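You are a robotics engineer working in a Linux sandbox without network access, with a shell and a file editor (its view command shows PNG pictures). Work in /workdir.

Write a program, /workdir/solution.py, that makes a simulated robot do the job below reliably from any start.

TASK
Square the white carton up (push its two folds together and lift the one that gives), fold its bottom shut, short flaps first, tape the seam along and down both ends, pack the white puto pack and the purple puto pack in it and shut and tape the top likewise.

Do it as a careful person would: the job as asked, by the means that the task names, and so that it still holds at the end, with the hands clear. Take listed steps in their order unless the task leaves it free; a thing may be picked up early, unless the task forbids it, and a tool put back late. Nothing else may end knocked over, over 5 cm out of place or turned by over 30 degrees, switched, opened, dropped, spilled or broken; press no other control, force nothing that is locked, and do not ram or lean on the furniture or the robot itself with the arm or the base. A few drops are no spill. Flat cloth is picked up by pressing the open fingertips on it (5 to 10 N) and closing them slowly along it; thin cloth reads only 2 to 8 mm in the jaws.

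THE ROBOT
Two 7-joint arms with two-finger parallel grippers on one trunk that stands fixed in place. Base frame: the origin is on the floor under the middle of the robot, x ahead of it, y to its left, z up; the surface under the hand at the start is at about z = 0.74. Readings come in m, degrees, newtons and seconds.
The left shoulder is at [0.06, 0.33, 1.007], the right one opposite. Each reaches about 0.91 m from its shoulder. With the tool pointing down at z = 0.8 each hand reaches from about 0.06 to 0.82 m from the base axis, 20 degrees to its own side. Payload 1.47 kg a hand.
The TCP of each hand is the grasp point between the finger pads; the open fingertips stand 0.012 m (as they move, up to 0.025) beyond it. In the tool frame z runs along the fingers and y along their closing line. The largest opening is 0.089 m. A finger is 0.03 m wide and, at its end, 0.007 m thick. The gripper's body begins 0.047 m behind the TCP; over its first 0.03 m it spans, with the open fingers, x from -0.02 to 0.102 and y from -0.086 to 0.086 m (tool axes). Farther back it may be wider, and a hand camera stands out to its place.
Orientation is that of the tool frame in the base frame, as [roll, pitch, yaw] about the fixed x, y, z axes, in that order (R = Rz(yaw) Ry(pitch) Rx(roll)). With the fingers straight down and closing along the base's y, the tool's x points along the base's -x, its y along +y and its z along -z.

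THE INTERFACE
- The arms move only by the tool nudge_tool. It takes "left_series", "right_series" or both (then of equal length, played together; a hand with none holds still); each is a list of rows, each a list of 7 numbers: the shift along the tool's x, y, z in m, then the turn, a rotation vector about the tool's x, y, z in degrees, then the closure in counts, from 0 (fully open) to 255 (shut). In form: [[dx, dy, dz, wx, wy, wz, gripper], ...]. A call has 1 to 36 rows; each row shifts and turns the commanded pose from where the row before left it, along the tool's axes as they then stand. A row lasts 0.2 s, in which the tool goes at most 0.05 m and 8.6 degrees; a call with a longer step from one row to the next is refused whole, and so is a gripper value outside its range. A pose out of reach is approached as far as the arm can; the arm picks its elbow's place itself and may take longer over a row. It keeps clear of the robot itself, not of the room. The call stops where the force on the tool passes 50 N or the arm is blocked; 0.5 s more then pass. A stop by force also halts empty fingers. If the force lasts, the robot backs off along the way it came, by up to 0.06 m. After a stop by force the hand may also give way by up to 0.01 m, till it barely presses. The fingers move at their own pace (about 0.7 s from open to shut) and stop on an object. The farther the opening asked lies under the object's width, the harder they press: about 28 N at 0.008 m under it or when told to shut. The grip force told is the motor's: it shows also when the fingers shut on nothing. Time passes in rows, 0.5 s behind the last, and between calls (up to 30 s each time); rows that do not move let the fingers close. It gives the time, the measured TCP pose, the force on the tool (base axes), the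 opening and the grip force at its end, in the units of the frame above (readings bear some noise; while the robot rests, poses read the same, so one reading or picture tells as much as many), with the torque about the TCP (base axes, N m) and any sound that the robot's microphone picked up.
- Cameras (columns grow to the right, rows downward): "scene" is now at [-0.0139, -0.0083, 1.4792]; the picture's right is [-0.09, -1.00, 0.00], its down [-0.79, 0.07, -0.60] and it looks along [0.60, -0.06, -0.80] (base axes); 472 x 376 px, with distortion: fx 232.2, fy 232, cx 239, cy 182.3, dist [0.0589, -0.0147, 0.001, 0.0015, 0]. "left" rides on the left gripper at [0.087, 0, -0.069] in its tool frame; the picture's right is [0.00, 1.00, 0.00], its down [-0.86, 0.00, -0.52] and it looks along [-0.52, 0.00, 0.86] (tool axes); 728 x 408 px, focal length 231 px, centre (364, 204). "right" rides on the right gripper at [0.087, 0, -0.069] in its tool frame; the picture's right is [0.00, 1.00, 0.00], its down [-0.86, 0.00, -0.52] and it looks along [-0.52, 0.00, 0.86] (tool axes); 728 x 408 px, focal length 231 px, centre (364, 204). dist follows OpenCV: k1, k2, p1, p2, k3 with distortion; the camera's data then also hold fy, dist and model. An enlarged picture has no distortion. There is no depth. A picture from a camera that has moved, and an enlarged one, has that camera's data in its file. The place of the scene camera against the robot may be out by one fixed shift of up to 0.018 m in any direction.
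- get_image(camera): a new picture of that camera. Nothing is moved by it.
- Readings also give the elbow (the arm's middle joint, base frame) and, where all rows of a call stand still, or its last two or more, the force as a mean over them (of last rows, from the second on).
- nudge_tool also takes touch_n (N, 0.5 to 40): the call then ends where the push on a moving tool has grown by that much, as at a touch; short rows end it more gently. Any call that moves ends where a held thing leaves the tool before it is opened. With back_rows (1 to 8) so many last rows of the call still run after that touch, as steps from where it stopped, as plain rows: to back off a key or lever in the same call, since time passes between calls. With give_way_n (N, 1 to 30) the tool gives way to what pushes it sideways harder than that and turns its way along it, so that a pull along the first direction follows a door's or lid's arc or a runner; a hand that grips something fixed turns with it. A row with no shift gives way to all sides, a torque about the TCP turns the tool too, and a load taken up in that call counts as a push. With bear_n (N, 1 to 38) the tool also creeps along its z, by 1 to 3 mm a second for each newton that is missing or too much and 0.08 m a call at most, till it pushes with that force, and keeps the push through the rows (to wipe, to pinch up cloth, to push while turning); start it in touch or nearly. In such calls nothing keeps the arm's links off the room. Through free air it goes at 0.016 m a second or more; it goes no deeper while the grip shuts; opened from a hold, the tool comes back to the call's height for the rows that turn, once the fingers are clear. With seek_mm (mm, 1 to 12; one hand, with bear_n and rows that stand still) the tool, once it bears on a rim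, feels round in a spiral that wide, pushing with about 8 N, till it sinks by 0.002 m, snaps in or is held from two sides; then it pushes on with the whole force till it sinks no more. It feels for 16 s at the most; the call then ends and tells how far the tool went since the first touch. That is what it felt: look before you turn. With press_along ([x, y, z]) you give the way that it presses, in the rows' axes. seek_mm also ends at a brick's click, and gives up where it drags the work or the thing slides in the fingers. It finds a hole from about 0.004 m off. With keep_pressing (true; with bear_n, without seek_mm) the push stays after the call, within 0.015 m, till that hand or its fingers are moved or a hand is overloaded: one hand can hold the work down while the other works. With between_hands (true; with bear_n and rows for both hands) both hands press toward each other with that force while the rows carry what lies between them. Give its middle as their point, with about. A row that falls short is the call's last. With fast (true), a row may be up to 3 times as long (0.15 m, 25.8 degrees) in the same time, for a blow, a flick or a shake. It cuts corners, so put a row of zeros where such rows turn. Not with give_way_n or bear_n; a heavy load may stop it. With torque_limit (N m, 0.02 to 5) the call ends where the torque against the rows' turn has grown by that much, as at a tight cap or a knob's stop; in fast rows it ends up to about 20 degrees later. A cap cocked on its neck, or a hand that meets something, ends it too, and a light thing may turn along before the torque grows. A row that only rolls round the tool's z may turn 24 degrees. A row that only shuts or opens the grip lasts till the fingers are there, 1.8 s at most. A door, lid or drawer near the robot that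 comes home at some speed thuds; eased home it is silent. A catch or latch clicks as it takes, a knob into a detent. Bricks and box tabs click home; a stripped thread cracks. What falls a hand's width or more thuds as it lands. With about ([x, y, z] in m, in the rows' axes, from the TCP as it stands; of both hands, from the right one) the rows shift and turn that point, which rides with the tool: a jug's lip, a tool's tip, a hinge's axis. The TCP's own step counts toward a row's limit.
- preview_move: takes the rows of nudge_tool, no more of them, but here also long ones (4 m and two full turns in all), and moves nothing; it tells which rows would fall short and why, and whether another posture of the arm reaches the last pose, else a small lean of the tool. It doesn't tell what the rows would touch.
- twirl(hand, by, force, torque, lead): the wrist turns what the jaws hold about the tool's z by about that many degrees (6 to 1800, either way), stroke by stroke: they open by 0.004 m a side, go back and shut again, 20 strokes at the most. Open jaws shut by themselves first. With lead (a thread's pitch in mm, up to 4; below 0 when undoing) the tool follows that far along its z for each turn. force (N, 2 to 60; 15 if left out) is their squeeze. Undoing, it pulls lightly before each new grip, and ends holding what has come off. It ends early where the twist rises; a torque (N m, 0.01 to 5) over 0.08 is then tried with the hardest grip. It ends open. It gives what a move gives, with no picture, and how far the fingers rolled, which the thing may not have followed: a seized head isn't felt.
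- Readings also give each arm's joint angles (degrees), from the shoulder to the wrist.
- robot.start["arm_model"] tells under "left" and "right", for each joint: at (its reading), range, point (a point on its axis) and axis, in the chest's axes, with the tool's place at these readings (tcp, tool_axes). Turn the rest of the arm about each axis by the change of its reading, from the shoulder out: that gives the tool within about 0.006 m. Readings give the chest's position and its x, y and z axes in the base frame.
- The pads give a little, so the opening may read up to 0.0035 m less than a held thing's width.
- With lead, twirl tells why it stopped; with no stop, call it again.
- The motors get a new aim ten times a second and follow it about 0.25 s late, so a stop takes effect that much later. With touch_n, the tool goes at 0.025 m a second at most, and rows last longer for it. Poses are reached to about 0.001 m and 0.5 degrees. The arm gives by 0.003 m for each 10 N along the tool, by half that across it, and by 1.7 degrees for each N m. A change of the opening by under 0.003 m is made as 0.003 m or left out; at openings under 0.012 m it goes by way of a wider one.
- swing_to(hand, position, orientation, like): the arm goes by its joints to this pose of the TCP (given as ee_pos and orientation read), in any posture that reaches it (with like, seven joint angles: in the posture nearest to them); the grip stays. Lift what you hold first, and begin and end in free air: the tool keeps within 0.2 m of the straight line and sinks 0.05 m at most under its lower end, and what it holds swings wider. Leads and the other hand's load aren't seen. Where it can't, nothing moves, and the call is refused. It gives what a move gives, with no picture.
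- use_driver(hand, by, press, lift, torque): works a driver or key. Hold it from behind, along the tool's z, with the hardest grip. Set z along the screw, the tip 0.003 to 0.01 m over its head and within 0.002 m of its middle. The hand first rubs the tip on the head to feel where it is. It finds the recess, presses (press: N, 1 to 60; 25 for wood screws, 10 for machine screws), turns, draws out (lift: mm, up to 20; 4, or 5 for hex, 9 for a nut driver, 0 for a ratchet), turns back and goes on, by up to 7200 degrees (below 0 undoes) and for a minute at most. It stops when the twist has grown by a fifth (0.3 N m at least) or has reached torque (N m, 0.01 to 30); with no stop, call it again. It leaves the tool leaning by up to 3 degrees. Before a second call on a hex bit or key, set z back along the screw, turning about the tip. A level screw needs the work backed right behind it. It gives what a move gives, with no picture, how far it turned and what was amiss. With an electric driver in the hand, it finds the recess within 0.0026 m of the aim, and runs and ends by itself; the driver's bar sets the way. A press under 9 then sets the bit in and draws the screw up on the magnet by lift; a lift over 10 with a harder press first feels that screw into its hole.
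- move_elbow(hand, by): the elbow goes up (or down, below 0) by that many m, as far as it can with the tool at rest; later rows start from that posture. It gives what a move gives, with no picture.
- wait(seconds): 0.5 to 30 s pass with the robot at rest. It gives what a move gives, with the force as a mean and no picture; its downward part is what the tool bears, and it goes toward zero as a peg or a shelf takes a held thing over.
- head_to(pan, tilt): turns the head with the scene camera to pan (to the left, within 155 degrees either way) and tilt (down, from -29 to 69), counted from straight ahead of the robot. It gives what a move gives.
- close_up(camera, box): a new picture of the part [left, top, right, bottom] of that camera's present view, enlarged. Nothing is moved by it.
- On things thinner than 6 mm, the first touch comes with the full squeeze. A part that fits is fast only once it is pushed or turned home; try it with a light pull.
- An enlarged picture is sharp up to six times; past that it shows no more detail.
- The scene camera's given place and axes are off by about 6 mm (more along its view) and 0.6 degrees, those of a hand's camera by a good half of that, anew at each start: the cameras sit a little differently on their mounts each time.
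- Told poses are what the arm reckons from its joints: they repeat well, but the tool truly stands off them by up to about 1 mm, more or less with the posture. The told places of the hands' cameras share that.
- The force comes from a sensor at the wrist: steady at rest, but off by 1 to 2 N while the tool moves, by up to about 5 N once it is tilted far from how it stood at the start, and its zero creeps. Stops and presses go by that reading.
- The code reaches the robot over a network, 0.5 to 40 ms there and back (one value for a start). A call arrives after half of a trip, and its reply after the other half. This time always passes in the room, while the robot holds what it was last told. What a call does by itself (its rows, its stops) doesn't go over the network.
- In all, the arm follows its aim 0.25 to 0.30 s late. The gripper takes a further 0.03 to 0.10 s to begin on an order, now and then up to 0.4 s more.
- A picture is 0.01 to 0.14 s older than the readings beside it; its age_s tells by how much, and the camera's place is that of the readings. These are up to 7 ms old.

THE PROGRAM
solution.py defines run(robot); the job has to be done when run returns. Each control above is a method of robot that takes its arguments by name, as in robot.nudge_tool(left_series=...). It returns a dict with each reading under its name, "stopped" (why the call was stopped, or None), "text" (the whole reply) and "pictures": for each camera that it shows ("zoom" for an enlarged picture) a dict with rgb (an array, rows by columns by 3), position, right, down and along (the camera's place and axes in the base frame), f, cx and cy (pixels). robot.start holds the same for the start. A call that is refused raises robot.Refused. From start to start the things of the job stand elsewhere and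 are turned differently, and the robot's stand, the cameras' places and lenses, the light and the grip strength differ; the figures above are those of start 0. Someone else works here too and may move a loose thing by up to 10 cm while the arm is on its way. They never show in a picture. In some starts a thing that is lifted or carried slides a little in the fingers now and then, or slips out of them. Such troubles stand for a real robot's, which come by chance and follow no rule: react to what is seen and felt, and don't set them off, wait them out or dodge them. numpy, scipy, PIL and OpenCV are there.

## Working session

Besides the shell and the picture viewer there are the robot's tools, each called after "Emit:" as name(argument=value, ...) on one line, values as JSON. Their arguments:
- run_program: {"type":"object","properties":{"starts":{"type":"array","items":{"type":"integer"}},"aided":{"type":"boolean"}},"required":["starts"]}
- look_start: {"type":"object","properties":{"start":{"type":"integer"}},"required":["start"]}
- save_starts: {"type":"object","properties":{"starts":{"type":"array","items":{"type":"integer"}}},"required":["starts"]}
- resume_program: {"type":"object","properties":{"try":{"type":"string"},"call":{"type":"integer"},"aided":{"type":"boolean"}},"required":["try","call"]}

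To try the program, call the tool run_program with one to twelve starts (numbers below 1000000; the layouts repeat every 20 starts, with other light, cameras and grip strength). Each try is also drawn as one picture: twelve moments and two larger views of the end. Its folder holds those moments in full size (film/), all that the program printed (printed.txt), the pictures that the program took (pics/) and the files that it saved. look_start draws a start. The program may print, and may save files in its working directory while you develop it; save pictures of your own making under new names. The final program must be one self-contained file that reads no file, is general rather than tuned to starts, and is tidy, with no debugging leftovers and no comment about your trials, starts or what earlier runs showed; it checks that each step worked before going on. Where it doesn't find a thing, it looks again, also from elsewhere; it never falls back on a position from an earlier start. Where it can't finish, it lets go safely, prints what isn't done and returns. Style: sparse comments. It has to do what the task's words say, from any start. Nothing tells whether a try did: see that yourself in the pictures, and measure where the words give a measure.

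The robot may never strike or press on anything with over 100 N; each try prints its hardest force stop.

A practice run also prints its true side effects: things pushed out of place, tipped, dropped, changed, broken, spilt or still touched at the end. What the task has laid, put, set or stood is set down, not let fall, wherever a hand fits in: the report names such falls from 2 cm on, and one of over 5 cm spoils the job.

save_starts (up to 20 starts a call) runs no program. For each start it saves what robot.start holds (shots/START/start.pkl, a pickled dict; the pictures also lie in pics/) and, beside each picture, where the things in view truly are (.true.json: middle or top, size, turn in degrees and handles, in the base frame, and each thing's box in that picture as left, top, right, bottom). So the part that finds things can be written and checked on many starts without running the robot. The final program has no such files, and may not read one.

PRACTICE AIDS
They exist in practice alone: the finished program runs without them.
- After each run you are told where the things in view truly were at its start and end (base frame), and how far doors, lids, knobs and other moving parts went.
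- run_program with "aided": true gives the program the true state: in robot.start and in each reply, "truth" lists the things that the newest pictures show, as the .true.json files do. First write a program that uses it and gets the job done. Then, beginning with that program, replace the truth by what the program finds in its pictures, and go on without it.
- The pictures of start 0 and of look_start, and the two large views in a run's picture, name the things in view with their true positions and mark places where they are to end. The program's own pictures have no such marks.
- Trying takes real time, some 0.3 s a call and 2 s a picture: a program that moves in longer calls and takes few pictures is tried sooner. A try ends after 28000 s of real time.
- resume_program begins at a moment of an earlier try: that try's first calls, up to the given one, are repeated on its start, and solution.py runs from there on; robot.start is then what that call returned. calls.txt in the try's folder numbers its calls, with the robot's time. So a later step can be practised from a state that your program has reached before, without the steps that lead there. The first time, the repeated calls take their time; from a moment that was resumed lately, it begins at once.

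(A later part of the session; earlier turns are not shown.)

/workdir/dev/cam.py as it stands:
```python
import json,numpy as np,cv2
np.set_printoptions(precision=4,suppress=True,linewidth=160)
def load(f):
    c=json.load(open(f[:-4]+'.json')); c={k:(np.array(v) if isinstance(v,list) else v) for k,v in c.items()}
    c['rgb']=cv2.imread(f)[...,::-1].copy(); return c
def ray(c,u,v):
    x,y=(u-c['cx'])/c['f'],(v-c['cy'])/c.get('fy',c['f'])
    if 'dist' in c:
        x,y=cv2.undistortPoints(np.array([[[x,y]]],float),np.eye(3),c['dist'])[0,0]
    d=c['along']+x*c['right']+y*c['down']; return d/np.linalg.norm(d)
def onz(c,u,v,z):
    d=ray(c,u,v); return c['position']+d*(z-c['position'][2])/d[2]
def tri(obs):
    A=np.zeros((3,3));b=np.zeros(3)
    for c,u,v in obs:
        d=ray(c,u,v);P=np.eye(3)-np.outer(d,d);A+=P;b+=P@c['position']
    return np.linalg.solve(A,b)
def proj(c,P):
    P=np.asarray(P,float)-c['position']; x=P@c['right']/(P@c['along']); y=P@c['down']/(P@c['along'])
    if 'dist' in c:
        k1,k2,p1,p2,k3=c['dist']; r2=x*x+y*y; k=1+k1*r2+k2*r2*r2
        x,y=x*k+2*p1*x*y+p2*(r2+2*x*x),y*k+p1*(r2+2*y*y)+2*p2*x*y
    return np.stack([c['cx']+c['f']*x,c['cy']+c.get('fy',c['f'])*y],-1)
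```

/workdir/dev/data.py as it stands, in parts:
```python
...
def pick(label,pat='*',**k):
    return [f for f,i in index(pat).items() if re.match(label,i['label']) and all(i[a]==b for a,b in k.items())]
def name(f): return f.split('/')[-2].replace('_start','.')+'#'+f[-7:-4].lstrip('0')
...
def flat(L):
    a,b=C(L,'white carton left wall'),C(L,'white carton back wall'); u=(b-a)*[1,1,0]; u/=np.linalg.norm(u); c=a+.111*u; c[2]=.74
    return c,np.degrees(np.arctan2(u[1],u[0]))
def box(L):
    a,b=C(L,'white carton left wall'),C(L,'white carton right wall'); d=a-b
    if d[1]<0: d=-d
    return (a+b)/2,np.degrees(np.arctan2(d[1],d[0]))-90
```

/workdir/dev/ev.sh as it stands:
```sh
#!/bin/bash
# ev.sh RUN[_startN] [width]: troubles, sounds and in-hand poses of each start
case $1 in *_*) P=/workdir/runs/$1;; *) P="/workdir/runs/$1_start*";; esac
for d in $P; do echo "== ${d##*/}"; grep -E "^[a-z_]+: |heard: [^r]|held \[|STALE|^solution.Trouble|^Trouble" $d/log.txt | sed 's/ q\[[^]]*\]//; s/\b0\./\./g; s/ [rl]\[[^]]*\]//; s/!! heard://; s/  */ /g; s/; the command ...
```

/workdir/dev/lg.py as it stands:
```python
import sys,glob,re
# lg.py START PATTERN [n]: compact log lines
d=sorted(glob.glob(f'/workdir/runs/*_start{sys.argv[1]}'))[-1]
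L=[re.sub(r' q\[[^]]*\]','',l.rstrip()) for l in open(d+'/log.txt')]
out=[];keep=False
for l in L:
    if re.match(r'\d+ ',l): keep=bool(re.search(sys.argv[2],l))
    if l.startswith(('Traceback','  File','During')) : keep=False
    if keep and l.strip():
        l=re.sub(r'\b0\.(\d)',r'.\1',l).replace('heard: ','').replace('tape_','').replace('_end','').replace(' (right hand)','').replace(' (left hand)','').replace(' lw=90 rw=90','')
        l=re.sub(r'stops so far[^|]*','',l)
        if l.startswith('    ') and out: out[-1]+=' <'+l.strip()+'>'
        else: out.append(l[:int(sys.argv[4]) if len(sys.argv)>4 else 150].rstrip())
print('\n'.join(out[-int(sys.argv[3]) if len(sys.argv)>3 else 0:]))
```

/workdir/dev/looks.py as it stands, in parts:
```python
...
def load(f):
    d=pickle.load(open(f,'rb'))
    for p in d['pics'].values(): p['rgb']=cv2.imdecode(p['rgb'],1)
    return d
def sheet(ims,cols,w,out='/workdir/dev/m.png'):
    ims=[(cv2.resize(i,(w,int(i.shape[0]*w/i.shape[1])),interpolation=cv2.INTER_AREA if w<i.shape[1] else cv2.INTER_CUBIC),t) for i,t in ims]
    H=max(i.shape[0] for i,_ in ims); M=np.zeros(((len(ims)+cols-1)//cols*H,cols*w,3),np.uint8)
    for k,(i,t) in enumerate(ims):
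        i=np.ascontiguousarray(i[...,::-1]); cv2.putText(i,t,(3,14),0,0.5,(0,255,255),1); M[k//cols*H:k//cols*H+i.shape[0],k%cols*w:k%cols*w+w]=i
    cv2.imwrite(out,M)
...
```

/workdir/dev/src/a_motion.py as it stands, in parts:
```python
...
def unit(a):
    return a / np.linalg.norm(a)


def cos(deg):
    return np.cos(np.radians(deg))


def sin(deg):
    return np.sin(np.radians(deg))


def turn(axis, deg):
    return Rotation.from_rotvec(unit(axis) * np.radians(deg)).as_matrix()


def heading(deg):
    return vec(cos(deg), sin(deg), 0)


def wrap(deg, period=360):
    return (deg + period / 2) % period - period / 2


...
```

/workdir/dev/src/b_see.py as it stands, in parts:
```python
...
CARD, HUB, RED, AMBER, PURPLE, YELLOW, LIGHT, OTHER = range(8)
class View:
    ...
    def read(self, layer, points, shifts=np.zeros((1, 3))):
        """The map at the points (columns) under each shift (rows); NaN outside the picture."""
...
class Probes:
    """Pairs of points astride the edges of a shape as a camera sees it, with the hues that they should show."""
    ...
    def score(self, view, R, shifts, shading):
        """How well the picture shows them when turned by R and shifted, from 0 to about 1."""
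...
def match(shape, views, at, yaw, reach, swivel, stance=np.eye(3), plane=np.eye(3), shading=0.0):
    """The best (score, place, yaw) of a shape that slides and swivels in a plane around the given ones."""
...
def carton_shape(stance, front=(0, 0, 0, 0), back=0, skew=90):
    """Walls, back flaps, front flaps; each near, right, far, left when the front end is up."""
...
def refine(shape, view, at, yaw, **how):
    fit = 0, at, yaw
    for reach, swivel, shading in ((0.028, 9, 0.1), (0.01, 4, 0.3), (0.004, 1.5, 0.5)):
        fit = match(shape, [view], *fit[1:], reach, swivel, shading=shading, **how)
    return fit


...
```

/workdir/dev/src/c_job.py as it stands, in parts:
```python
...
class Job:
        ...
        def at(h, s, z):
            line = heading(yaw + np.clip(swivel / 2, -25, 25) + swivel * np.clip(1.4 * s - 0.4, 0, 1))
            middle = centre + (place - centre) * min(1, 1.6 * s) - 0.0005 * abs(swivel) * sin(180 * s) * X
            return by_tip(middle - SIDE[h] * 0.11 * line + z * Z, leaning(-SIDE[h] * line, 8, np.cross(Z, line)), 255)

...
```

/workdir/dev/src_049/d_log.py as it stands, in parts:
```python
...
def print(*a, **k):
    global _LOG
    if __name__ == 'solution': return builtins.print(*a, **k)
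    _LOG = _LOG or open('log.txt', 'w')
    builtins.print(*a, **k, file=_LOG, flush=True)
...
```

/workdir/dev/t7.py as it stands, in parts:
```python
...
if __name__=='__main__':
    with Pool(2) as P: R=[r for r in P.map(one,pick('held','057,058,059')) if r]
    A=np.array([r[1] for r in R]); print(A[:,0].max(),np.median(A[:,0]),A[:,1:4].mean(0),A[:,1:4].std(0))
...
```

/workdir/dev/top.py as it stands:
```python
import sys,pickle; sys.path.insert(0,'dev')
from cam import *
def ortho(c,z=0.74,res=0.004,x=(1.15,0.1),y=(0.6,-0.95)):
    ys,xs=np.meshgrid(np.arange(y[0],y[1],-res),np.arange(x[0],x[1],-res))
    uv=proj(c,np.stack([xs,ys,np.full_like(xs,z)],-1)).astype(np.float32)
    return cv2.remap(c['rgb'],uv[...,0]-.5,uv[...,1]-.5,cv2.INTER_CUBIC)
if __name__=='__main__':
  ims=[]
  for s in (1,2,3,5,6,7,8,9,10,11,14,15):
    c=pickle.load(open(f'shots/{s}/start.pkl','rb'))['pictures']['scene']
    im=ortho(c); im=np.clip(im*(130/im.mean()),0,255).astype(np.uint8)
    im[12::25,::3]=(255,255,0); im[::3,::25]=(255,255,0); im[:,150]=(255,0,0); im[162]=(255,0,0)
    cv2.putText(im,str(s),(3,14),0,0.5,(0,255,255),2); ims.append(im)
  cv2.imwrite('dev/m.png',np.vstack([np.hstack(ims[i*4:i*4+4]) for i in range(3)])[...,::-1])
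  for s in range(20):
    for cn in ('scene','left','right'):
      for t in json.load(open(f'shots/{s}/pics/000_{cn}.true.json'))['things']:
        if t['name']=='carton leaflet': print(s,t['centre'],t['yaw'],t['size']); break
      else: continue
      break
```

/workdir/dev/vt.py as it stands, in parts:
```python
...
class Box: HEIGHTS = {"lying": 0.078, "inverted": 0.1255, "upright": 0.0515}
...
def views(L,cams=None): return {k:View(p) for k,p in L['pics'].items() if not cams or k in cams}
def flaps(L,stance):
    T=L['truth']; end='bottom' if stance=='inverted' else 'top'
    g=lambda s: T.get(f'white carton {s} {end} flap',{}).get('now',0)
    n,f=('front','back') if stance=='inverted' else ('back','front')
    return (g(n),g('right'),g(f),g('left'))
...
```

```bash
cd /workdir && ls runs | tail -30; ls runs/059_start21 | head -80 | tr '\n' ' '; df -h /workdir | tail -1; cat dev/lay.py | head -30
```

```text
054_start6
055_start6
056_start6
057_start20
057_start23
057_start26
057_start34
058_start22
058_start26
058_start29
058_start31
058_start32
058_start34
059_start21
059_start24
059_start25
059_start27
059_start28
059_start30
059_start33
059_start35
059_start36
059_start37
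059_start38
059_start39
060_start27
060_start30
060_start35
060_start39
060_start41
calls.txt film film.png log.txt look001.pkl look002.pkl look003.pkl look004.pkl look005.pkl look006.pkl look007.pkl look008.pkl look009.pkl look010.pkl look011.pkl look012.pkl look013.pkl look014.pkl look015.pkl look016.pkl look017.pkl look018.pkl look019.pkl look020.pkl look021.pkl look022.pkl look023.pkl look024.pkl look025.pkl look026.pkl look027.pkl look028.pkl look029.pkl look030.pkl look031.pkl look032.pkl look033.pkl look034.pkl look035.pkl look036.pkl look037.pkl look038.pkl look039.pkl look040.pkl look041.pkl look042.pkl look043.pkl look044.pkl look045.pkl look046.pkl look047.pkl look048.pkl look049.pkl pics printed.txt solution.py /dev/vda        252G  3.6G   78G   5% /
import sys,pickle,json,glob; sys.path.insert(0,'dev')
from cam import *
from top import ortho
def truth(s):
    T={}
    for f in glob.glob(f'shots/{s}/pics/*.true.json'):
        for t in json.load(open(f))['things']: T[t['name']]=t
    return T
if __name__=='__main__':
  ims=[]; res=0.004; x=(1.05,0.1); y=(0.75,-0.85)
  for s in range(20):
    T=truth(s); I=T.get('white carton inside')
    c=pickle.load(open(f'shots/{s}/start.pkl','rb'))['pictures']['scene']
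    im=ortho(c,res=res,x=x,y=y); im=np.clip(im*(120/im.mean()),0,255).astype(np.uint8)
    px=lambda p:(int((y[0]-p[1])/res),int((x[0]-p[0])/res))
    def box(p,yaw,a,b,col):
        e=np.array([np.cos(np.radians(yaw)),np.sin(np.radians(yaw))]); n=np.array([-e[1],e[0]])
        cv2.polylines(im,[np.array([px(np.array(p[:2])+i*e+j*n) for i,j in ((a[0],b[0]),(a[1],b[0]),(a[1],b[1]),(a[0],b[1]))])],True,col)
    lw=T.get('white carton left wall'); bw=T.get('white carton back wall')
    if lw and bw:
        d=np.array(bw['centre'])-lw['centre']; yaw=np.degrees(np.arctan2(d[1],d[0])); box(lw['centre'],yaw,(-.075,.297),(-.125,.125),(255,0,255))
        print(s,np.round(np.array(lw['centre'])+d*0.111/0.185,3)[:2],round(yaw))
    for n in ('white puto pack','purple puto pack'): box(T[n]['centre'],T[n]['yaw'],(-.098,.098),(-.028,.028),(0,255,255))
    if 'red tape gun' in T: box(T['red tape gun']['centre'],T['red tape gun']['yaw'],(-.154,.154),(-.063,.063),(255,0,0))
    im[12::25,::5]=(255,255,0); im[::5,12::25]=(255,255,0); im[::2,187]=(255,0,0); im[137,::2]=(255,0,0)
    cv2.putText(im,str(s),(3,14),0,0.5,(0,255,255),2); ims.append(im)
  cv2.imwrite('dev/m.png',np.vstack([np.hstack(ims[i*4:i*4+4]) for i in range(5)])[...,::-1])
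```

View /workdir/runs/059_start21/film.png

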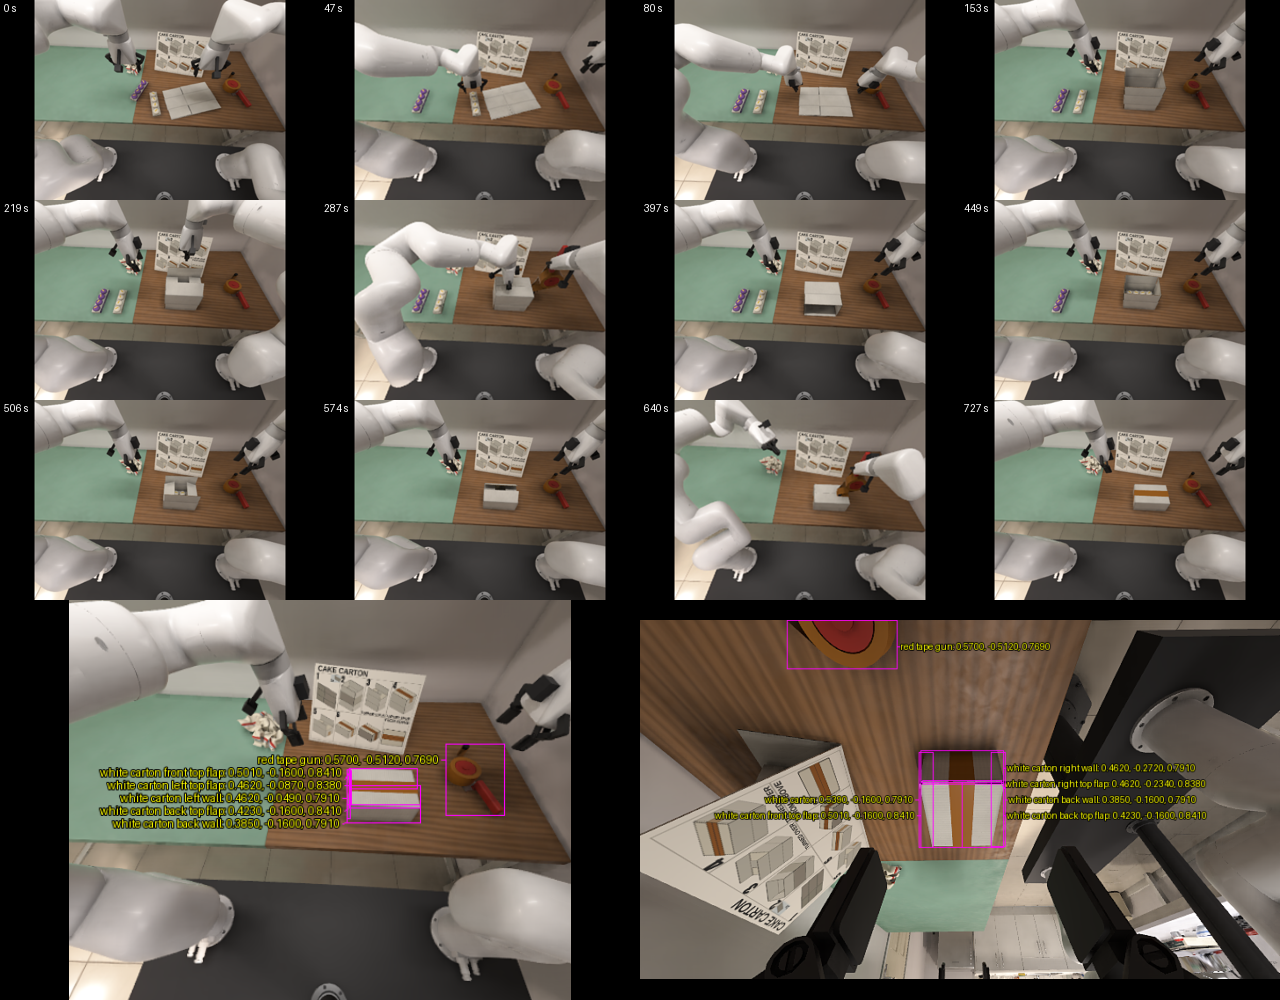

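```bash
cd /workdir && python3 dev/looks.py 059_start21; echo; cat runs/059_start21/printed.txt | head; python3 dev/lg.py 21 'gun|tape' 100 130 | head -75
```

```text
001 survey 12; 002 gun 15; 003 pack purple 30; 004 pack white 47; 005 flat 63; 006 flat 77; 007 flat 80; 008 carton 135; 009 moved 137; 010 carton 153; 011 moved 155; 012 carton 174; 013 moved 182; 014 carton 212; 015 moved 219; 016 carton 241; 017 moved 242; 018 carton 256; 019 gun 262; 020 held 271; 021 moved 273; 022 held 283; 023 held 357; 024 carton 377; 025 moved 379; 026 carton 397; 027 moved 399; 028 carton 416; 029 pack white 419; 030 moved 428; 031 carton 449; 032 pack purple 452; 033 moved 462; 034 carton 484; 035 moved 485; 036 carton 506; 037 moved 514; 038 carton 545; 039 moved 552; 040 carton 574; 041 moved 575; 042 carton 590; 043 gun 595; 044 held 604; 045 moved 607; 046 held 616; 047 held 692; 048 gun 707; 049 carton 727; 
15 grip_gun:642 r[.518 -.541 .939] F[.2 .1 -.2] <red tape gun [.57, -.511, .769] 13.0 0>
17 grip_gun:646 r[.517 -.54 .824] F[.1 -.1 .2]
20 grip_gun:647 r[.517 -.54 .769] F[-.6 -.3 -.1]
21 grip_gun:649 r[.517 -.541 .769] F[-.8 0 1.2]
22 slide_gun:666 r[.504 -.533 .77 ] F[.3 -.3 .1]
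23 leave_gun:657 r[.503 -.533 .771] F[0 0 .4]
24 leave_gun:658 r[.503 -.533 .83 ] F[-.3 -.6 0 ]
26 leave_gun:659 r[.504 -.533 1.03 ] F[-.3 -.2 -.1]
260 grip_gun:642 SW r[.504 -.533 .939] F[0 .1 -.2]
262 grip_gun:642 r[.503 -.533 .939] F[0 -.1 .1] <red tape gun [.56, -.511, .769] 5.0 0>
263 grip_gun:646 r[.504 -.533 .825] F[.4 0 .1]
266 grip_gun:647 r[.504 -.533 .77 ] F[.1 0 -.1]
267 grip_gun:649 r[.503 -.533 .77 ] F[1 -.8 .5]
271 take_gun:673 r[.461 -.31 1.17 ] F[.6 .3 -3.7] <held [.001 .001 .034] .0 3>
274 first:717 l[.462 -.124 .998] F[-1 0 -.4]
276 first:718 l[.463 -.124 .944] F[-1 .1 7 ] e[1 0 6]
277 first:719 l[.463 -.124 .94 ] F[-1.1 .9 7.8] e[1 0 6]
278 first:719 l[.463 -.124 .94 ] F[-1.4 1.3 10.2] e[1 -0 9]
279 first:719 l[.464 -.124 .939] F[-2 2 12.4] e[2 0 10]
283 first:722 SW r[.462 -.347 1.175] F[0 -.2 -4.1] <held [ .002 -0.     .028] 50.0 92>
284 first:724 r[.462 -.342 1.064] F[-.1 .2 -3.8]
299 first:734 l[.462 -.094 1 ] F[-.9 0 -.7]
299 first:734 l[.462 -.094 1 ] F[-.9 0 -.7]
301 second:745 l[.489 .18 1.099] F[-.3 .1 -.7]
307 second:746 SW l[.539 .18 1.1 ] F[-1.1 .6 -.3]
321 second:749 l[.519 -.106 .951] F[-1.1 .8 -.3]
322 second:751 l[.519 -.106 .947] F[0 -.2 .1]
323 second:751 l[.519 -.106 .943] F[-.1 -.2 0 ]
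324 second:751 l[.519 -.106 .943] F[-.6 .5 4.3] e[0 1 3]
325 second:751 l[.52 -.106 .942] F[-1 .9 9.4] e[1 1 7]
326 second:751 l[.52 -.105 .942] F[-.1 .6 12 ] e[1 1 9]
329 second:753 r[.462 .104 1.083] F[.4 -.3 -.2] e[-1 1 7]
330 second:756 r[.462 .105 1.068] F[-.2 -.2 -.2] e[-1 1 6]
335 second:759 r[.462 .099 1.069] F[-.1 0 -.2] e[-1 1 7]
336 second:756 r[.462 .099 1.06 ] F[-.5 -.6 -.2] e[-1 1 6]
338 second:759 r[.462 .1 1.06 ] F[0 -.2 -.2] e[-1 2 7]
339 second:756 r[.461 .099 1.052] F[-.4 -.2 -.4] e[-1 2 7]
344 second:763 r[.461 .066 1.042] F[-.5 5.7 -.5] e[-2 5 8] !! snap
345 second:766 r[.462 .075 1.048] F[-.3 .2 -.5] e[-1 2 7]
349 second:768 l[.539 .18 1.1 ] F[-.2 -.1 0 ]
354 second:769 r[.463 -.353 1.172] F[-.2 -.2 -.2]
357 put_gun:679 SW r[.462 -.31 1.169] F[-.1 .1 0 ] <held [.002 .001 .032] .0 1>
362 put_gun:681 r[.504 -.533 .798] F[-.4 .2 -.3]
365 put_gun:682 r[.503 -.533 .767] F[-.2 -.4 1.8] row 12: touch
366 leave_gun:657 r[.504 -.533 .767] F[-.2 .1 4.2]
367 leave_gun:658 r[.468 -.536 .811] F[-.1 -.3 3.9]
369 leave_gun:659 r[.47 -.536 1.011] F[-.2 -.1 3.6] e[3 0 -0]
594 grip_gun:642 SW r[.503 -.533 .939] F[0 -.2 .1]
595 grip_gun:642 r[.504 -.533 .939] F[.1 .5 .4] <red tape gun [.564, -.511, .769] 5.0 0>
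596 grip_gun:646 r[.508 -.533 .824] F[0 -.6 -.1]
599 grip_gun:647 r[.508 -.533 .77 ] F[.2 -.4 -.6]
600 grip_gun:649 r[.508 -.533 .769] F[.5 -.4 -.4]
604 take_gun:673 r[.461 -.31 1.17 ] F[0 -.6 -4.5] <held [.001 .001 .031] .0 1>
609 first:717 l[.462 -.124 .924] F[.4 -.1 .2]
610 first:718 l[.464 -.125 .87 ] F[.4 .1 7.8] e[2 -1 6]
611 first:719 l[.463 -.125 .866] F[.8 -.1 8.1] e[2 -1 6]
612 first:719 l[.464 -.125 .866] F[-.8 1 11 ] e[2 -1 8]
613 first:719 l[.464 -.125 .865] F[-.8 1.6 12.9] e[2 -1 9]
616 first:722 SW r[.462 -.347 1.101] F[.3 -.4 -4.3] <held [ .001 -.001  .03 ] 63.0 91>
619 first:724 r[.463 -.342 .99 ] F[.3 -.7 -4.4]
632 first:734 l[.461 -.095 .926] F[.5 0 -.1]
632 first:734 l[.461 -.095 .926] F[.5 0 -.1]
635 second:745 l[.488 .18 1.1 ] F[.1 -.5 -.4]
641 second:746 SW l[.539 .18 1.1 ] F[.2 .9 .1]
656 second:749 l[.517 -.107 .876] F[-.1 .7 .7]
658 second:751 l[.519 -.106 .873] F[-.1 .1 -.4]
658 second:751 l[.518 -.107 .869] F[0 0 -.3]
659 second:751 l[.518 -.106 .869] F[-.9 1.1 5.1] e[1 0 4]
660 second:751 l[.519 -.106 .868] F[-1.7 1.7 9.2] e[1 0 8]
661 second:751 l[.519 -.106 .868] F[-2.5 2.4 13.1] e[1 0 10]
664 second:753 r[.462 .103 1.005] F[-.1 .2 .1]
666 second:756 r[.463 .103 .991] F[-.4 .2 .1]
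670 second:759 r[.463 .099 .991] F[-.1 .2 -.1]
671 second:756 r[.462 .099 .983] F[.3 -.1 0 ]
673 second:759 r[.462 .099 .983] F[.1 .1 .2]
```

```bash
cd /workdir && dev/ev.sh 059 100 | cut -c1-700; dev/ev.sh 060 100 | cut -c1-900
```

```text
== 059_start21
 held [.001 .001 .034] .0 3 H [ .002 -. .028] 50.0 92;344 tape_second_end:763 F[-.5 5.7 -.5] snap  H [.002 .001 .032] .0 1 H [.001 .001 .031] .0 1 H [ .001 -.001 .03 ] 63.0 91;679 tape_second_end:763 F[-.4 6.2 -.2] snap  H [.001 .001 .031] .0 2;
== 059_start24
 held [ .001 -. .031] .0 0 H [. .001 .03 ] 84.0 90;345 tape_second_end:763 F[.2 6.4 1.6] snap  H [ .002 -. .03 ] .0 1 H [.002 .001 .031] .0 1 H [.001 .001 .03 ] 70.0 91;622 roll:705 F[-.4 -4.9 -.7] snap, rip ;680 roll:705 F[-.1 5 1.1] snap, rip ;681 tape_second_end:763 F[0 5.5 -.9] snap  H [.002 . .03 ] .0 2;
== 059_start25
 held [. .001 .035] .0 6 H [.001 . .036] 158.0 84;376 put_gun:679 SW F[0 .3 4.2] thud stopped (right hand): the held thing left the tool ;tape: stopped (right hand): the held thing left the tool;pack: the carton has been moved;pack: (left hand): the arm was blocked;pack: out of the left arm's reach;pack: (left hand): the held thing left the tool;
== 059_start27
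 held [.003 .001 .03 ] .0 1 H [ .002 -. .031] 66.0 91;350 tape_second_end:763 F[.9 5.9 .1] snap  H [.004 .001 .027] .0 3;365 put_gun:681 F[.2 .1 3.8] thud row 7 (right hand): the held thing left the tool ;tape: (right hand): the held thing left the tool;tape: (right hand): the arm was blocked;
== 059_start28
 held [. . .035] .0 6 H [.001 . .032] 109.0 89;347 tape_second_end:763 F[.7 5.3 .1] snap  H [.003 .001 .031] .0 1 H [-. .001 .034] .0 5 H [ .001 -. .033] 83.0 90;627 roll:705 F[-.1 -5.3 -.3] snap, rip ;683 tape_second_end:763 F[.2 6.4 .7] snap  H [.002 . .032] .0 0;
== 059_start30
tape: (right hand): the held thing left the tool;tape: (right hand): the arm was blocked (hand on something outside);
== 059_start33
 held [. .001 .034] .0 5 H [.001 . .033] 148.0 86;313 roll:705 F[-.8 -1 6.9] snap  H [.001 .001 .033] .0 2;tape: (right hand): the held thing left the tool;pack: the carton has been moved;pack: the carton has been moved;pack: out of the left arm's reach;STALE;pack: out of the left arm's reach;
== 059_start35
269 take_gun:673 F[.3 .2 0 ] thud row 17 (right hand): the held thing left the tool ;tape: (right hand): the held thing left the tool;tape: a finger came down on the tape gun;tape: a finger came down on the tape gun;tape: a finger came down on the tape gun;
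== 059_start36
 held [ .004 -.001 .031] .0 0 H [.004 .001 .031] 76.0 91;347 tape_second_end:763 F[.3 4.8 .5] snap  H [ .006 -. .031] .0 1 H [ .003 -.001 .031] .0 0 H [ .003 -. .031] 73.0 91;630 roll:705 F[-.6 -5.1 -.8] snap, rip ;686 tape_second_end:763 F[.7 5.6 -.1] snap  H [ .005 -. .032] .0 1;
== 059_start37
 held [ .001 -. .03 ] .0 1 H [.002 . .03 ] 75.0 91;337 tape_second_end:763 F[.8 4.6 .8] snap  H [.003 .001 .03 ] .0 1 H [.001 . .032] .0 2 H [ .002 -. .03 ] 62.0 91;610 roll:705 F[-.3 -5.4 -.7] snap, rip ;664 tape_second_end:763 F[.6 5.4 -.5] snap  H [.003 .001 .029] .0 2;
== 059_start38
 held [-.001 .001 .035] .0 6 H [. .001 .034] 147.0 86 H [.003 .001 .033] .0 2;pack: the carton has been moved;pack: the white pack caught on its way in;pack: the white pack caught on its way in;pack: the white pack caught on its way in;
== 059_start39
 held [.001 .001 .03 ] .0 1 H [ .002 -.001 .031] 68.0 91;287 roll:705 F[-.4 0 4.1] thud row 7 (right hand): the held thing left the tool ;tape: (right hand): the held thing left the tool;tape: out of the right arm's reach;tape: out of the right arm's reach;tape: out of the right arm's reach;
== 060_start27

== 060_start30

== 060_start35

== 060_start39

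== 060_start41
```

```bash
cd /workdir/dev && cat > t9.py <<'EOF'
from vt import *
from multiprocessing import Pool
def fit_flap(V,st,at,yaw,front,i,back):
    R=turn(Z,yaw); out=[]
    for a in range(0,106,10):
        f=list(front); f[i]=a; sh=carton_shape(st,f,back); s=0
        for v in V:
            eye=R.T@(v.origin-at); ast=max(.003,1.5*np.linalg.norm(eye)/v.lens[0])
            P=Probes(sh,eye,ast,.004)
            s+=P.score(v,R,at[None],.6)[0]/len(V)
        out.append(s)
    return np.array(out)
def one(f):
    L=load(f); st=L['prior'][2]; T=L['truth']
    if st=='lying' or not {'white carton left wall','white carton right wall'}<=L['fresh']: return
    c,y=box(L)
    if abs(c[2]-.74-Box.HEIGHTS[st])>.004: return
    c[2]=.74
    if 'white carton' in L['fresh']: y=wrap(T['white carton']['yaw']+90,180)
    fl=flaps(L,st); back=90*(st=='upright'); V=views(L)
    S=[(0,0,0,0),(0,65,0,65),(47,87,0,87),(47,87,47,87),(90,90,90,90)]
    o=[]
    for s in S:
        sh=carton_shape(st,s,back); o.append([refine(sh,V[k],c,y)[0] for k in ('left','right','scene')])
    return name(f),L['where'].split(':')[0],st,fl,np.array(o)
if __name__=='__main__':
    fs=pick('carton','058,059')
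    with Pool(2) as P: R=[r for r in P.map(one,fs) if r]
    pickle.dump(R,open('t9.pkl','wb'))
    S=np.array([(0,0,0,0),(0,65,0,65),(47,87,0,87),(47,87,47,87),(90,90,90,90)])
    import collections
    M=collections.defaultdict(list)
    for n,w,st,fl,o in R:
        k=abs(S-fl).sum(1).argmin(); m=o.mean(1); M[st,k].append((m[k],m[k]-np.delete(m,k).max(),*fl))
        if m.argmax()!=k: print(n,st,np.round(fl),m)
    for k,v in sorted(M.items()): v=np.array(v); print(k,len(v),'min',v.min(0),'max',v.max(0))
EOF
time python3 t9.py
```

```text
058.26#24 inverted [90. 90. 90. 90.] [0.269 0.303 0.36  0.405 0.402]
059.25#23 inverted [52. 87. 52. 87.] [0.313 0.345 0.423 0.483 0.489]
059.27#24 inverted [90. 90. 90. 90.] [0.247 0.288 0.344 0.378 0.378]
059.33#24 inverted [53. 89. 53. 89.] [0.28  0.295 0.387 0.459 0.462]
059.36#24 inverted [90. 90. 90. 90.] [0.285 0.302 0.367 0.409 0.405]
059.38#23 inverted [53. 89. 53. 89.] [0.315 0.339 0.414 0.478 0.483]
059.39#23 inverted [52. 87. 52. 87.] [0.357 0.371 0.443 0.508 0.515]
059.39#24 inverted [52. 87. 52. 87.] [0.352 0.381 0.449 0.514 0.52 ]
059.39#26 inverted [52. 87. 52. 87.] [0.356 0.376 0.447 0.518 0.518]
059.39#27 inverted [52. 87. 52. 87.] [0.355 0.376 0.447 0.514 0.524]
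059.39#28 inverted [52. 87. 52. 87.] [0.355 0.379 0.445 0.516 0.516]
059.39#29 inverted [52. 87. 52. 87.] [0.353 0.379 0.442 0.51  0.515]
('inverted', np.int64(0)) 18 min [ 0.288  0.039  0.1   -0.     0.     0.   ] max [ 0.564  0.098  0.1   -0.     0.3    0.   ]
('inverted', np.int64(1)) 18 min [ 0.376  0.007  0.1   64.4    0.    66.2  ] max [ 0.604  0.072  0.1   71.     0.3   72.4  ]
('inverted', np.int64(2)) 18 min [ 0.437  0.026 45.7   85.5   -0.2   86.9  ] max [ 0.635  0.09  47.3   86.6    0.    87.9  ]
('inverted', np.int64(3)) 56 min [ 0.383 -0.01  44.9   86.7   46.6   86.7  ] max [ 0.622  0.057 53.3   88.9   53.1   88.9  ]
('inverted', np.int64(4)) 11 min [ 0.295 -0.004 90.1   89.9   90.3   89.9  ] max [ 0.423  0.036 90.2   90.    90.3   90.   ]
('upright', np.int64(0)) 37 min [ 0.288  0.039 -1.5   -0.    -1.5    0.   ] max [ 0.558  0.102  1.2   -0.     0.4    0.3  ]
('upright', np.int64(1)) 11 min [ 0.387  0.046 -1.4   67.3   -1.4   67.   ] max [ 0.603  0.115 -1.3   69.7   -1.2   69.4  ]
('upright', np.int64(2)) 11 min [ 0.437  0.047 46.4   86.7   -1.4   86.7  ] max [ 0.625  0.093 47.6   86.8   -1.1   86.9  ]
('upright', np.int64(3)) 22 min [ 0.457  0.025 46.1   86.8   47.    86.8  ] max [ 0.636  0.066 47.3   87.    48.6   86.9  ]
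('upright', np.int64(4)) 10 min [ 0.284  0.    90.    89.9   90.2   89.9  ] max [ 0.406  0.026 90.1   90.    90.3   90.   ]
real	3m36.008s
user	7m1.021s
sys	0m2.956s
```

```bash
cd /workdir/dev && cat > t10.py <<'EOF'
from vt import *
from multiprocessing import Pool
def edge(view,a,b,astride=.003):
    pts=a+np.linspace(0,1,20)[:,None]*(b-a); ac=unit(np.cross(b-a,a-view.origin))*max(astride,1.2*np.linalg.norm(a-view.origin)/view.lens[0])
    l=view.read(LIGHT,pts,np.array([ac,-ac,0*ac]))
    s=np.nan_to_num(np.tanh(6*(l[[0,0,1]]-l[[1,2,2]])))
    return abs(s.mean(1)).max()
AN=np.arange(-20,101,5)
def scan(V,P,st,yaw):
    far,left=heading(yaw),heading(yaw+90); res=[]
    for out,half,span,low in ((-far,.0765,.1,0),(-left,.1115,.06,.003),(far,.0765,.1,0),(left,.1115,.06,.003)):
        al=np.cross(Z,out)*span; r=[]
        for a in AN:
            r.append([edge(v,*(P[k]+(Box.HEIGHTS[st]+.05-low)*Z+half*out+.0755*(cos(a)*Z-sin(a)*out)+s*al for s in (-1,1))) for k,v in V.items()])
        res.append(r)
    return np.array(res)
def one(f):
    L=load(f); st=L['prior'][2]; T=L['truth']
    if st=='lying' or not {'white carton left wall','white carton right wall'}<=L['fresh']: return
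    c,y=box(L)
    if abs(c[2]-.74-Box.HEIGHTS[st])>.004: return
    c[2]=.74
    if 'white carton' in L['fresh']: y=wrap(T['white carton']['yaw']+90,180)
    fl=flaps(L,st); back=90*(st=='upright'); V=views(L); sh=carton_shape(st,fl,back)
    P={k:refine(sh,V[k],c,y)[1] for k in V}
    return name(f),st,fl,scan(V,P,st,y),list(V)
if __name__=='__main__':
    fs=pick('carton','058,059')
    with Pool(2) as P: R=[r for r in P.map(one,fs) if r]
    pickle.dump(R,open('t10.pkl','wb'))
EOF
time python3 t10.py; cat > t10b.py <<'EOF'
import pickle,numpy as np,collections
np.set_printoptions(precision=2,suppress=True,linewidth=200)
R=pickle.load(open('t10.pkl','rb')); AN=np.arange(-20,101,5); M=collections.defaultdict(list)
for n,st,fl,s,k in R:
    for i in range(4):
        M[i,int(np.digitize(fl[i],[20,58,80]))].append(s[i])
print(k)
for key,v in sorted(M.items()):
    v=np.array(v); m=v.mean(2); best=AN[m.argmax(1)]
    print(key,len(v),'best',dict(sorted(collections.Counter(best.tolist()).items())),'at0 min/max',v[:,3:6].max(1).min(0),v[:,3:6].max(1).max(0),m[:,3:6].max(1).min().round(2),m[:,3:6].max(1).max().round(2))
EOF
python3 t10b.py; cd ..; python3 dev/lg.py 21 'fold' 100 110 | head -32
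```

```text
['left', 'right', 'scene']
(0, 0) 84 best {-5: 14, 0: 61, 5: 5, 30: 3, 35: 1} at0 min/max [0.07 0.18 0.1 ] [0.87 1.   0.9 ] 0.28 0.79
(0, 1) 107 best {45: 78, 50: 25, 55: 4} at0 min/max [0.01 0.01 0.01] [0.63 0.98 0.1 ] 0.02 0.49
(0, 3) 21 best {0: 1, 50: 17, 55: 3} at0 min/max [0.03 0.04 0.7 ] [0.65 0.98 0.96] 0.28 0.74
(1, 0) 55 best {-10: 1, -5: 13, 0: 34, 5: 6, 15: 1} at0 min/max [0.04 0.14 0.23] [1.   0.87 0.98] 0.26 0.88
(1, 2) 29 best {55: 1, 60: 3, 65: 14, 70: 9, 75: 1, 80: 1} at0 min/max [0.01 0.08 0.05] [0.78 0.91 0.41] 0.15 0.56
(1, 3) 128 best {-10: 4, -5: 2, 5: 2, 10: 9, 15: 3, 20: 4, 25: 1, 30: 1, 45: 1, 50: 2, 55: 7, 65: 7, 85: 49, 90: 36} at0 min/max [0.01 0.02 0.02] [0.97 0.62 0.62] 0.04 0.47
(2, 0) 113 best {-5: 10, 0: 101, 5: 2} at0 min/max [0.29 0.3  0.08] [1.   0.97 0.96] 0.43 0.92
(2, 1) 78 best {45: 60, 50: 12, 55: 6} at0 min/max [0.09 0.02 0.11] [0.55 0.41 0.78] 0.12 0.43
(2, 3) 21 best {-10: 1, 15: 3, 45: 7, 50: 8, 75: 2} at0 min/max [0.1  0.04 0.12] [0.56 0.33 0.73] 0.17 0.39
(3, 0) 55 best {-5: 8, 0: 25, 5: 8, 10: 7, 15: 2, 20: 4, 85: 1} at0 min/max [0.15 0.05 0.13] [0.94 1.   0.97] 0.23 0.88
(3, 2) 29 best {60: 1, 65: 7, 70: 19, 75: 2} at0 min/max [0.16 0.04 0.13] [0.91 0.31 0.96] 0.3 0.61
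(3, 3) 128 best {-20: 1, -15: 1, -5: 3, 0: 1, 5: 2, 10: 5, 25: 2, 30: 1, 35: 14, 40: 1, 45: 5, 50: 3, 55: 3, 60: 1, 85: 36, 90: 46, 95: 3} at0 min/max [0.03 0.01 0.11] [0.6  0.88 0.96] 0.11 0.52
156 fold_short:589 l[.462 .071 .985] F[-.6 -.4 .3] r[.462 -.249 .984] F[.1 -.1 -.3]
161 fold_short:590 l[.462 -.021 .928] F[0 -.3 5.7] e[-0 -2 5] r[.463 -.158 .924] F[-.1 -.6 2.7]
171 fold_short:592 l[.462 -.009 .966] F[-.7 -.1 .2] r[.462 -.169 .964] F[.2 .1 -.6]
173 fold_short:593 l[.462 .02 1.065] F[-.9 0 -.1] r[.463 -.198 1.064] F[.4 .1 -.8]
184 fold_near:608 l[.493 -.1 .978] F[0 -.1 .2] r[.371 -.1 1.024] F[-.1 -.2 -.4]
186 fold_near:609 l[.493 -.101 .918] F[.9 -1.2 3.2] e[0 -1 2]
188 fold_near:610 r[.377 -.099 1.013] F[-.5 .2 2.9] e[-0 0 2]
191 fold_near:611 r[.415 -.099 1.004] F[-1.5 .1 5.9] e[-0 1 4]
194 fold_near:613 l[.494 .14 1.048] F[.3 0 .3]
197 fold_near:614 r[.452 -.099 .951] F[.2 1.4 3.6] e[0 1 3]
203 fold_near:616 r[.423 -.099 .997] F[-.4 .2 .2]
204 fold_near:617 r[.423 -.1 1.087] F[-.1 .2 -.3]
220 fold_far:623 r[.547 -.099 1.028] F[-.1 .3 .7]
221 fold_far:624 r[.548 -.098 1.013] F[-.1 .3 1.6]
226 fold_far:625 r[.471 -.098 .944] F[-.7 -.4 3.4]
233 fold_far:627 r[.499 -.099 .999] F[-.3 .1 .1]
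234 fold_far:628 r[.498 -.099 1.09 ] F[.2 .3 .5]
487 fold_short:589 l[.469 .071 .91 ] F[0 .5 0 ] r[.463 -.247 .91 ] F[0 -.3 -.6]
492 fold_short:590 l[.467 -.02 .851] F[.6 .4 4.2] e[0 -2 2] r[.465 -.157 .851] F[.3 -.7 3.8] e[0 1 2]
502 fold_short:592 l[.467 -.01 .891] F[.2 .1 -.3] r[.465 -.168 .891] F[.1 -.6 -.3]
503 fold_short:593 l[.468 .021 .991] F[-.2 .2 -.5] r[.464 -.197 .991] F[0 -.3 -.6]
517 fold_near:608 l[.497 -.089 .905] F[-.1 .3 0 ] r[.375 -.086 .95 ] F[.2 .3 0 ]
519 fold_near:609 l[.498 -.089 .845] F[.2 .1 3 ] e[1 0 2]
520 fold_near:610 r[.382 -.087 .939] F[-.4 -1.1 4.6] e[1 0 3]
523 fold_near:611 r[.419 -.087 .93 ] F[-1.3 -.1 5.6] e[-1 0 4]
527 fold_near:613 l[.502 .151 .974] F[-.2 -.1 -.1]
530 fold_near:614 r[.455 -.088 .875] F[-.8 -.2 3.8]
536 fold_near:616 r[.427 -.088 .923] F[.1 0 .1]
537 fold_near:617 r[.427 -.088 1.013] F[.2 .1 -.2]
553 fold_far:623 r[.549 -.089 .954] F[-.1 -.1 .5]
554 fold_far:624 r[.549 -.089 .939] F[-.5 -.6 1.3]
559 fold_far:625 r[.473 -.088 .871] F[-.3 .1 2.6]
real	1m40.560s
user	3m8.079s
sys	0m5.403s
```

```bash
cd /workdir/dev && cat > t11.py <<'EOF'
from vt import *
from multiprocessing import Pool
def one(f):
    L=load(f); st=L['prior'][2]; T=L['truth']
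    if st=='lying' or not {'white carton left wall','white carton right wall'}<=L['fresh']: return
    c,y=box(L)
    if abs(c[2]-.74-Box.HEIGHTS[st])>.004: return
    c[2]=.74
    if 'white carton' in L['fresh']: y=wrap(T['white carton']['yaw']+90,180)
    fl=flaps(L,st)
    if min(fl)<40: return
    V=views(L,('left','right')); sh=carton_shape(st,fl,90*(st=='upright')); far,left=heading(y),heading(y+90); o=[]; ims=[]
    for k,s in (('left',1),('right',-1)):
        p=refine(sh,V[k],c,y)[1]+(Box.HEIGHTS[st]+.0515)*Z
        path=np.array([p+s*a*left for a in np.arange(0,.113,.002)]+[p+s*.113*left-d*Z for d in np.arange(0,.11,.002)])
        ac=np.outer(np.arange(-.07,.0701,.002),far)
        m=np.nan_to_num(V[k].read(AMBER,path,ac)); o.append(m)
    return name(f),st,fl,np.hstack([o[0][:,::-1],o[1]])
if __name__=='__main__':
    fs=pick('carton','057,058,059',where='look')
    with Pool(2) as P: R=[r for r in P.map(one,fs) if r]
    pickle.dump(R,open('t11.pkl','wb'))
    A=[r for r in R if min(r[2])>80]; B=[r for r in R if min(r[2])<80 and r[2][0]>50][:4]+[r for r in R if min(r[2])<80][:4]
    sheet([(np.repeat(np.uint8(r[3]*255)[...,None],3,2),r[0]) for r in A+B],5,250)
EOF
time python3 t11.py
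```

```text
real	0m30.736s
user	0m52.794s
sys	0m2.664s
```

View /workdir/dev/m.png

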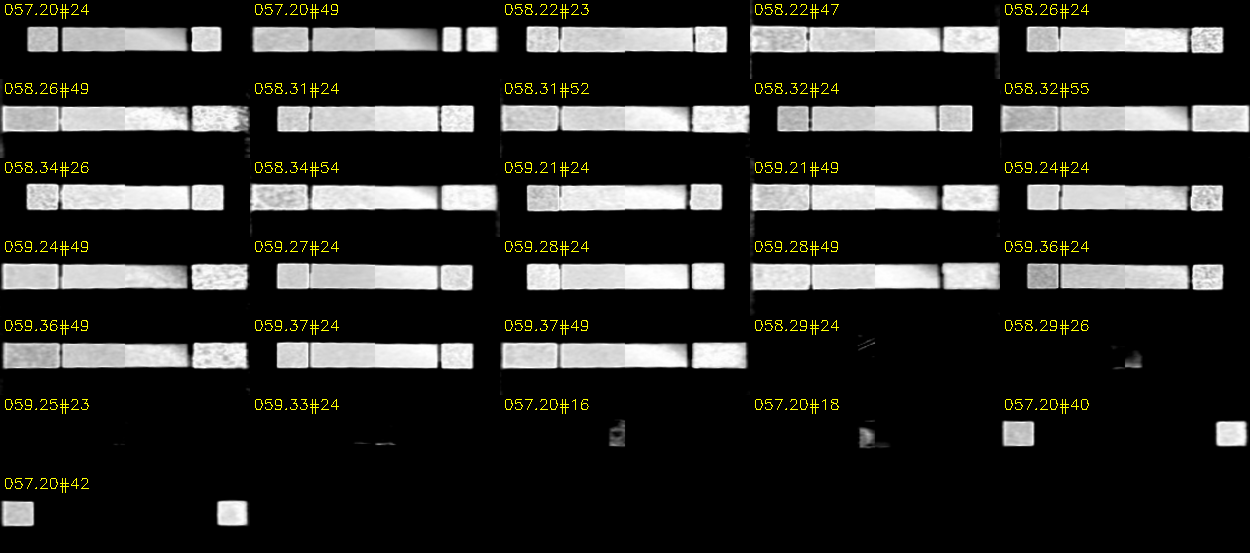

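```bash
cd /workdir/dev && cat > t12.py <<'EOF'
from vt import *
from multiprocessing import Pool
def slot(view,c,y,s):
    u,v=heading(y),heading(y+90); best=0
    pts=np.array([c+.006*Z+k*a*v for a in np.linspace(.055,.12,14) for k in (-1,1)])
    o=np.arange(-.016,.0161,.001); l=np.nanmean(view.read(LIGHT,pts,np.outer(-s*.035+o,u)),1)
    return np.median(l)-l[6:-6].min()
def one(f):
    L=load(f); V=views(L); c,y=flat(L); sh=carton_shape('lying',skew=2); o=[]
    for k in ('left','right'):
        r=refine(sh,V[k],c,y+90); o+=[slot(V[k],r[1],r[2]-90,1),slot(V[k],r[1],r[2]-90,-1)]
    o+=[match(carton_shape('lying',skew=k),list(V.values()),c,y+90,.1,12)[0] for k in (2,45,90)]
    return o
def two(f):
    L=load(f); V=views(L); c,y=box(L); c[2]=.74
    return [match(carton_shape('lying',skew=k),list(V.values()),c,y,.1,12)[0] for k in (2,45,65,90,115)]+[match(carton_shape('inverted'),list(V.values()),c,y,.1,12)[0]]
if __name__=='__main__':
    with Pool(2) as P:
        A=np.array(P.map(one,pick('survey','058,059'))); print(A)
        A=np.array(P.map(two,[f for f in pick('carton','058,059',stance='lying') if int(f[-7:-4])<14])); print(A)
EOF
time python3 t12.py
```

```text
[[0.135 0.014 0.791 0.023 0.435 0.23  0.09 ]
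 [0.563 0.003 0.192 0.004 0.744 0.23  0.166]
 [0.093 0.007 0.657 0.009 0.453 0.329 0.149]
 [0.291 0.004 0.973 0.005 0.731 0.378 0.173]
 [0.238 0.004 0.804 0.005 0.609 0.359 0.162]
 [0.148 0.007 0.628 0.01  0.627 0.347 0.215]
 [0.611 0.    0.351 0.003 0.669 0.309 0.178]
 [0.503 0.007 0.387 0.004 0.566 0.203 0.142]
 [0.121 0.007 0.953 0.009 0.503 0.31  0.132]
 [0.541 0.006 0.225 0.005 0.596 0.144 0.163]
 [0.408 0.006 0.699 0.006 0.622 0.274 0.159]
 [0.698 0.011 0.335 0.004 0.683 0.159 0.145]
 [0.506 0.004 0.4   0.002 0.596 0.244 0.137]
 [0.65  0.005 0.552 0.007 0.653 0.177 0.182]
 [0.509 0.003 0.347 0.004 0.739 0.288 0.195]
 [0.166 0.009 0.759 0.013 0.626 0.318 0.198]
 [0.412 0.006 0.326 0.003 0.713 0.222 0.175]
 [0.422 0.007 0.454 0.008 0.675 0.209 0.159]]
[[0.104 0.152 0.172 0.354 0.164 0.177]
 [0.099 0.216 0.226 0.497 0.238 0.217]
 [0.139 0.249 0.276 0.429 0.213 0.206]
 [0.1   0.198 0.236 0.458 0.251 0.241]
 [0.126 0.189 0.199 0.425 0.303 0.212]
 [0.099 0.182 0.242 0.544 0.203 0.22 ]
 [0.123 0.155 0.217 0.463 0.226 0.231]
 [0.106 0.246 0.226 0.484 0.263 0.218]
 [0.122 0.234 0.21  0.473 0.21  0.162]
 [0.098 0.177 0.199 0.321 0.232 0.19 ]
 [0.088 0.174 0.228 0.418 0.235 0.212]
 [0.126 0.193 0.224 0.41  0.293 0.235]
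 [0.101 0.193 0.212 0.459 0.208 0.221]
 [0.087 0.186 0.195 0.383 0.248 0.154]
 [0.094 0.193 0.19  0.48  0.204 0.169]
 [0.108 0.186 0.213 0.486 0.206 0.25 ]
 [0.104 0.202 0.194 0.414 0.189 0.2  ]
 [0.126 0.22  0.244 0.516 0.285 0.233]]
real	0m27.342s
user	0m50.251s
sys	0m1.124s
```

```bash
cd /workdir && python3 dev/looks.py 059_start35; echo; python3 dev/looks.py 059_start39; echo; for s in 27 30 35 39 41; do grep -h "tape gun\|held" runs/060_start$s/log.txt | head -12 | cut -c1-110 | tr '\n' ';' | sed 's/  */ /g'; echo; done; grep -h "tape gun" runs/059_start{25,27,30,33,35,39}/log.txt | tr '\n' ';' | sed 's/  */ /g; s/red tape gun//g'
```

```text
001 survey 11; 002 gun 15; 003 pack purple 31; 004 pack white 47; 005 flat 63; 006 flat 78; 007 flat 81; 008 carton 131; 009 moved 133; 010 carton 151; 011 moved 152; 012 carton 171; 013 moved 179; 014 carton 209; 015 moved 216; 016 carton 238; 017 moved 239; 018 carton 254; 019 gun 260; 020 carton 276; 021 carton 276; 022 gun 280; 023 gun 280; 024 carton 292; 025 carton 292; 026 gun 296; 027 carton 308; 028 carton 308; 029 gun 312; 
001 survey 12; 002 gun 16; 003 pack purple 31; 004 pack white 46; 005 flat 62; 006 flat 78; 007 flat 81; 008 carton 133; 009 moved 135; 010 carton 152; 011 moved 154; 012 carton 174; 013 moved 182; 014 carton 212; 015 moved 219; 016 carton 240; 017 moved 242; 018 carton 256; 019 gun 262; 020 held 271; 021 moved 273; 022 held 283; 023 carton 298; 024 carton 299; 025 gun 304; 026 carton 313; 027 carton 313; 028 carton 320; 029 carton 320; 
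 red tape gun [0.578, -0.459, 0.769] 16.0 0 ; red tape gun [0.578, -0.459, 0.769] 16.0 0 ; red tape gun [0.56, -0.5, 0.769] 5.0 0 ;
 red tape gun [0.547, -0.409, 0.769] -3.0 0 ; red tape gun [0.547, -0.409, 0.769] -3.0 0 ; red tape gun [0.548, -0.479, 0.769] 5.0 0 ;60 l[0.676 0.246 0.923] F[0.1 0.1 -1.8] r[0.493 -0.501 0.923] F[-0.1 -0.3 -0.6] row 4 (right hand): the held t; red tape gun [0.527, -0.512, 0.769] 25.0 0 ;
 red tape gun [0.598, -0.514, 0.769] 25.0 0 ; red tape gun [0.598, -0.514, 0.769] 25.0 0 ; red tape gun [0.56, -0.513, 0.769] 5.0 0 ;
 red tape gun [0.529, -0.493, 0.769] 16.0 0 ; red tape gun [0.529, -0.493, 0.769] 16.0 0 ; red tape gun [0.529, -0.499, 0.769] 5.0 0 ;
 red tape gun [0.57, -0.511, 0.769] 13.0 0 ; red tape gun [0.57, -0.511, 0.769] 13.0 0 ; red tape gun [0.56, -0.51, 0.769] 5.0 0 ;
  [0.472, -0.606, 0.769] 22.0 0 ;  [0.472, -0.606, 0.769] 22.0 0 ;  [0.491, -0.606, 0.769] 5.0 0 ;  [0.578, -0.459, 0.769] 16.0 0 ;  [0.578, -0.459, 0.769] 16.0 0 ;  [0.56, -0.499, 0.769] 5.0 0 ;  [0.607, -0.552, 0.769] 21.0 0 ;  [0.547, -0.409, 0.769] -3.0 0 ;  [0.547, -0.409, 0.769] -3.0 0 ;  [0.547, -0.479, 0.769] 5.0 0 ;  [0.438, -0.548, 0.769] 18.0 0 ;  [0.498, -0.4, 0.769] 14.0 0 ;  [0.498, -0.4, 0.769] 14.0 0 ;  [0.497, -0.469, 0.769] 5.0 0 ;  [0.598, -0.514, 0.769] 25.0 0 ;  [0.598, -0.514, 0.769] 25.0 0 ;  [0.56, -0.513, 0.769] 5.0 0 ;  [0.559, -0.535, 0.767] 2.0 176 ;  [0.559, -0.535, 0.767] 2.0 176 ;tape: a finger came down on the tape gun;  [0.56, -0.535, 0.767] 2.0 176 ;tape: a finger came down on the tape gun;  [0.561, -0.535, 0.767] 2.0 176 ;tape: a finger came down on the tape gun; raise Trouble("a finger came down on the tape gun");<run_path>.Trouble: a finger came down on the tape gun;  [0.529, -0.493, 0.769] 16.0 0 ;  [0.529, -0.493, 0.769] 16.0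 0 ;  [0.529, -0.499, 0.769] 5.0 0 ;  [0.723, -0.397, 0.767] -179.0 176 ;
```

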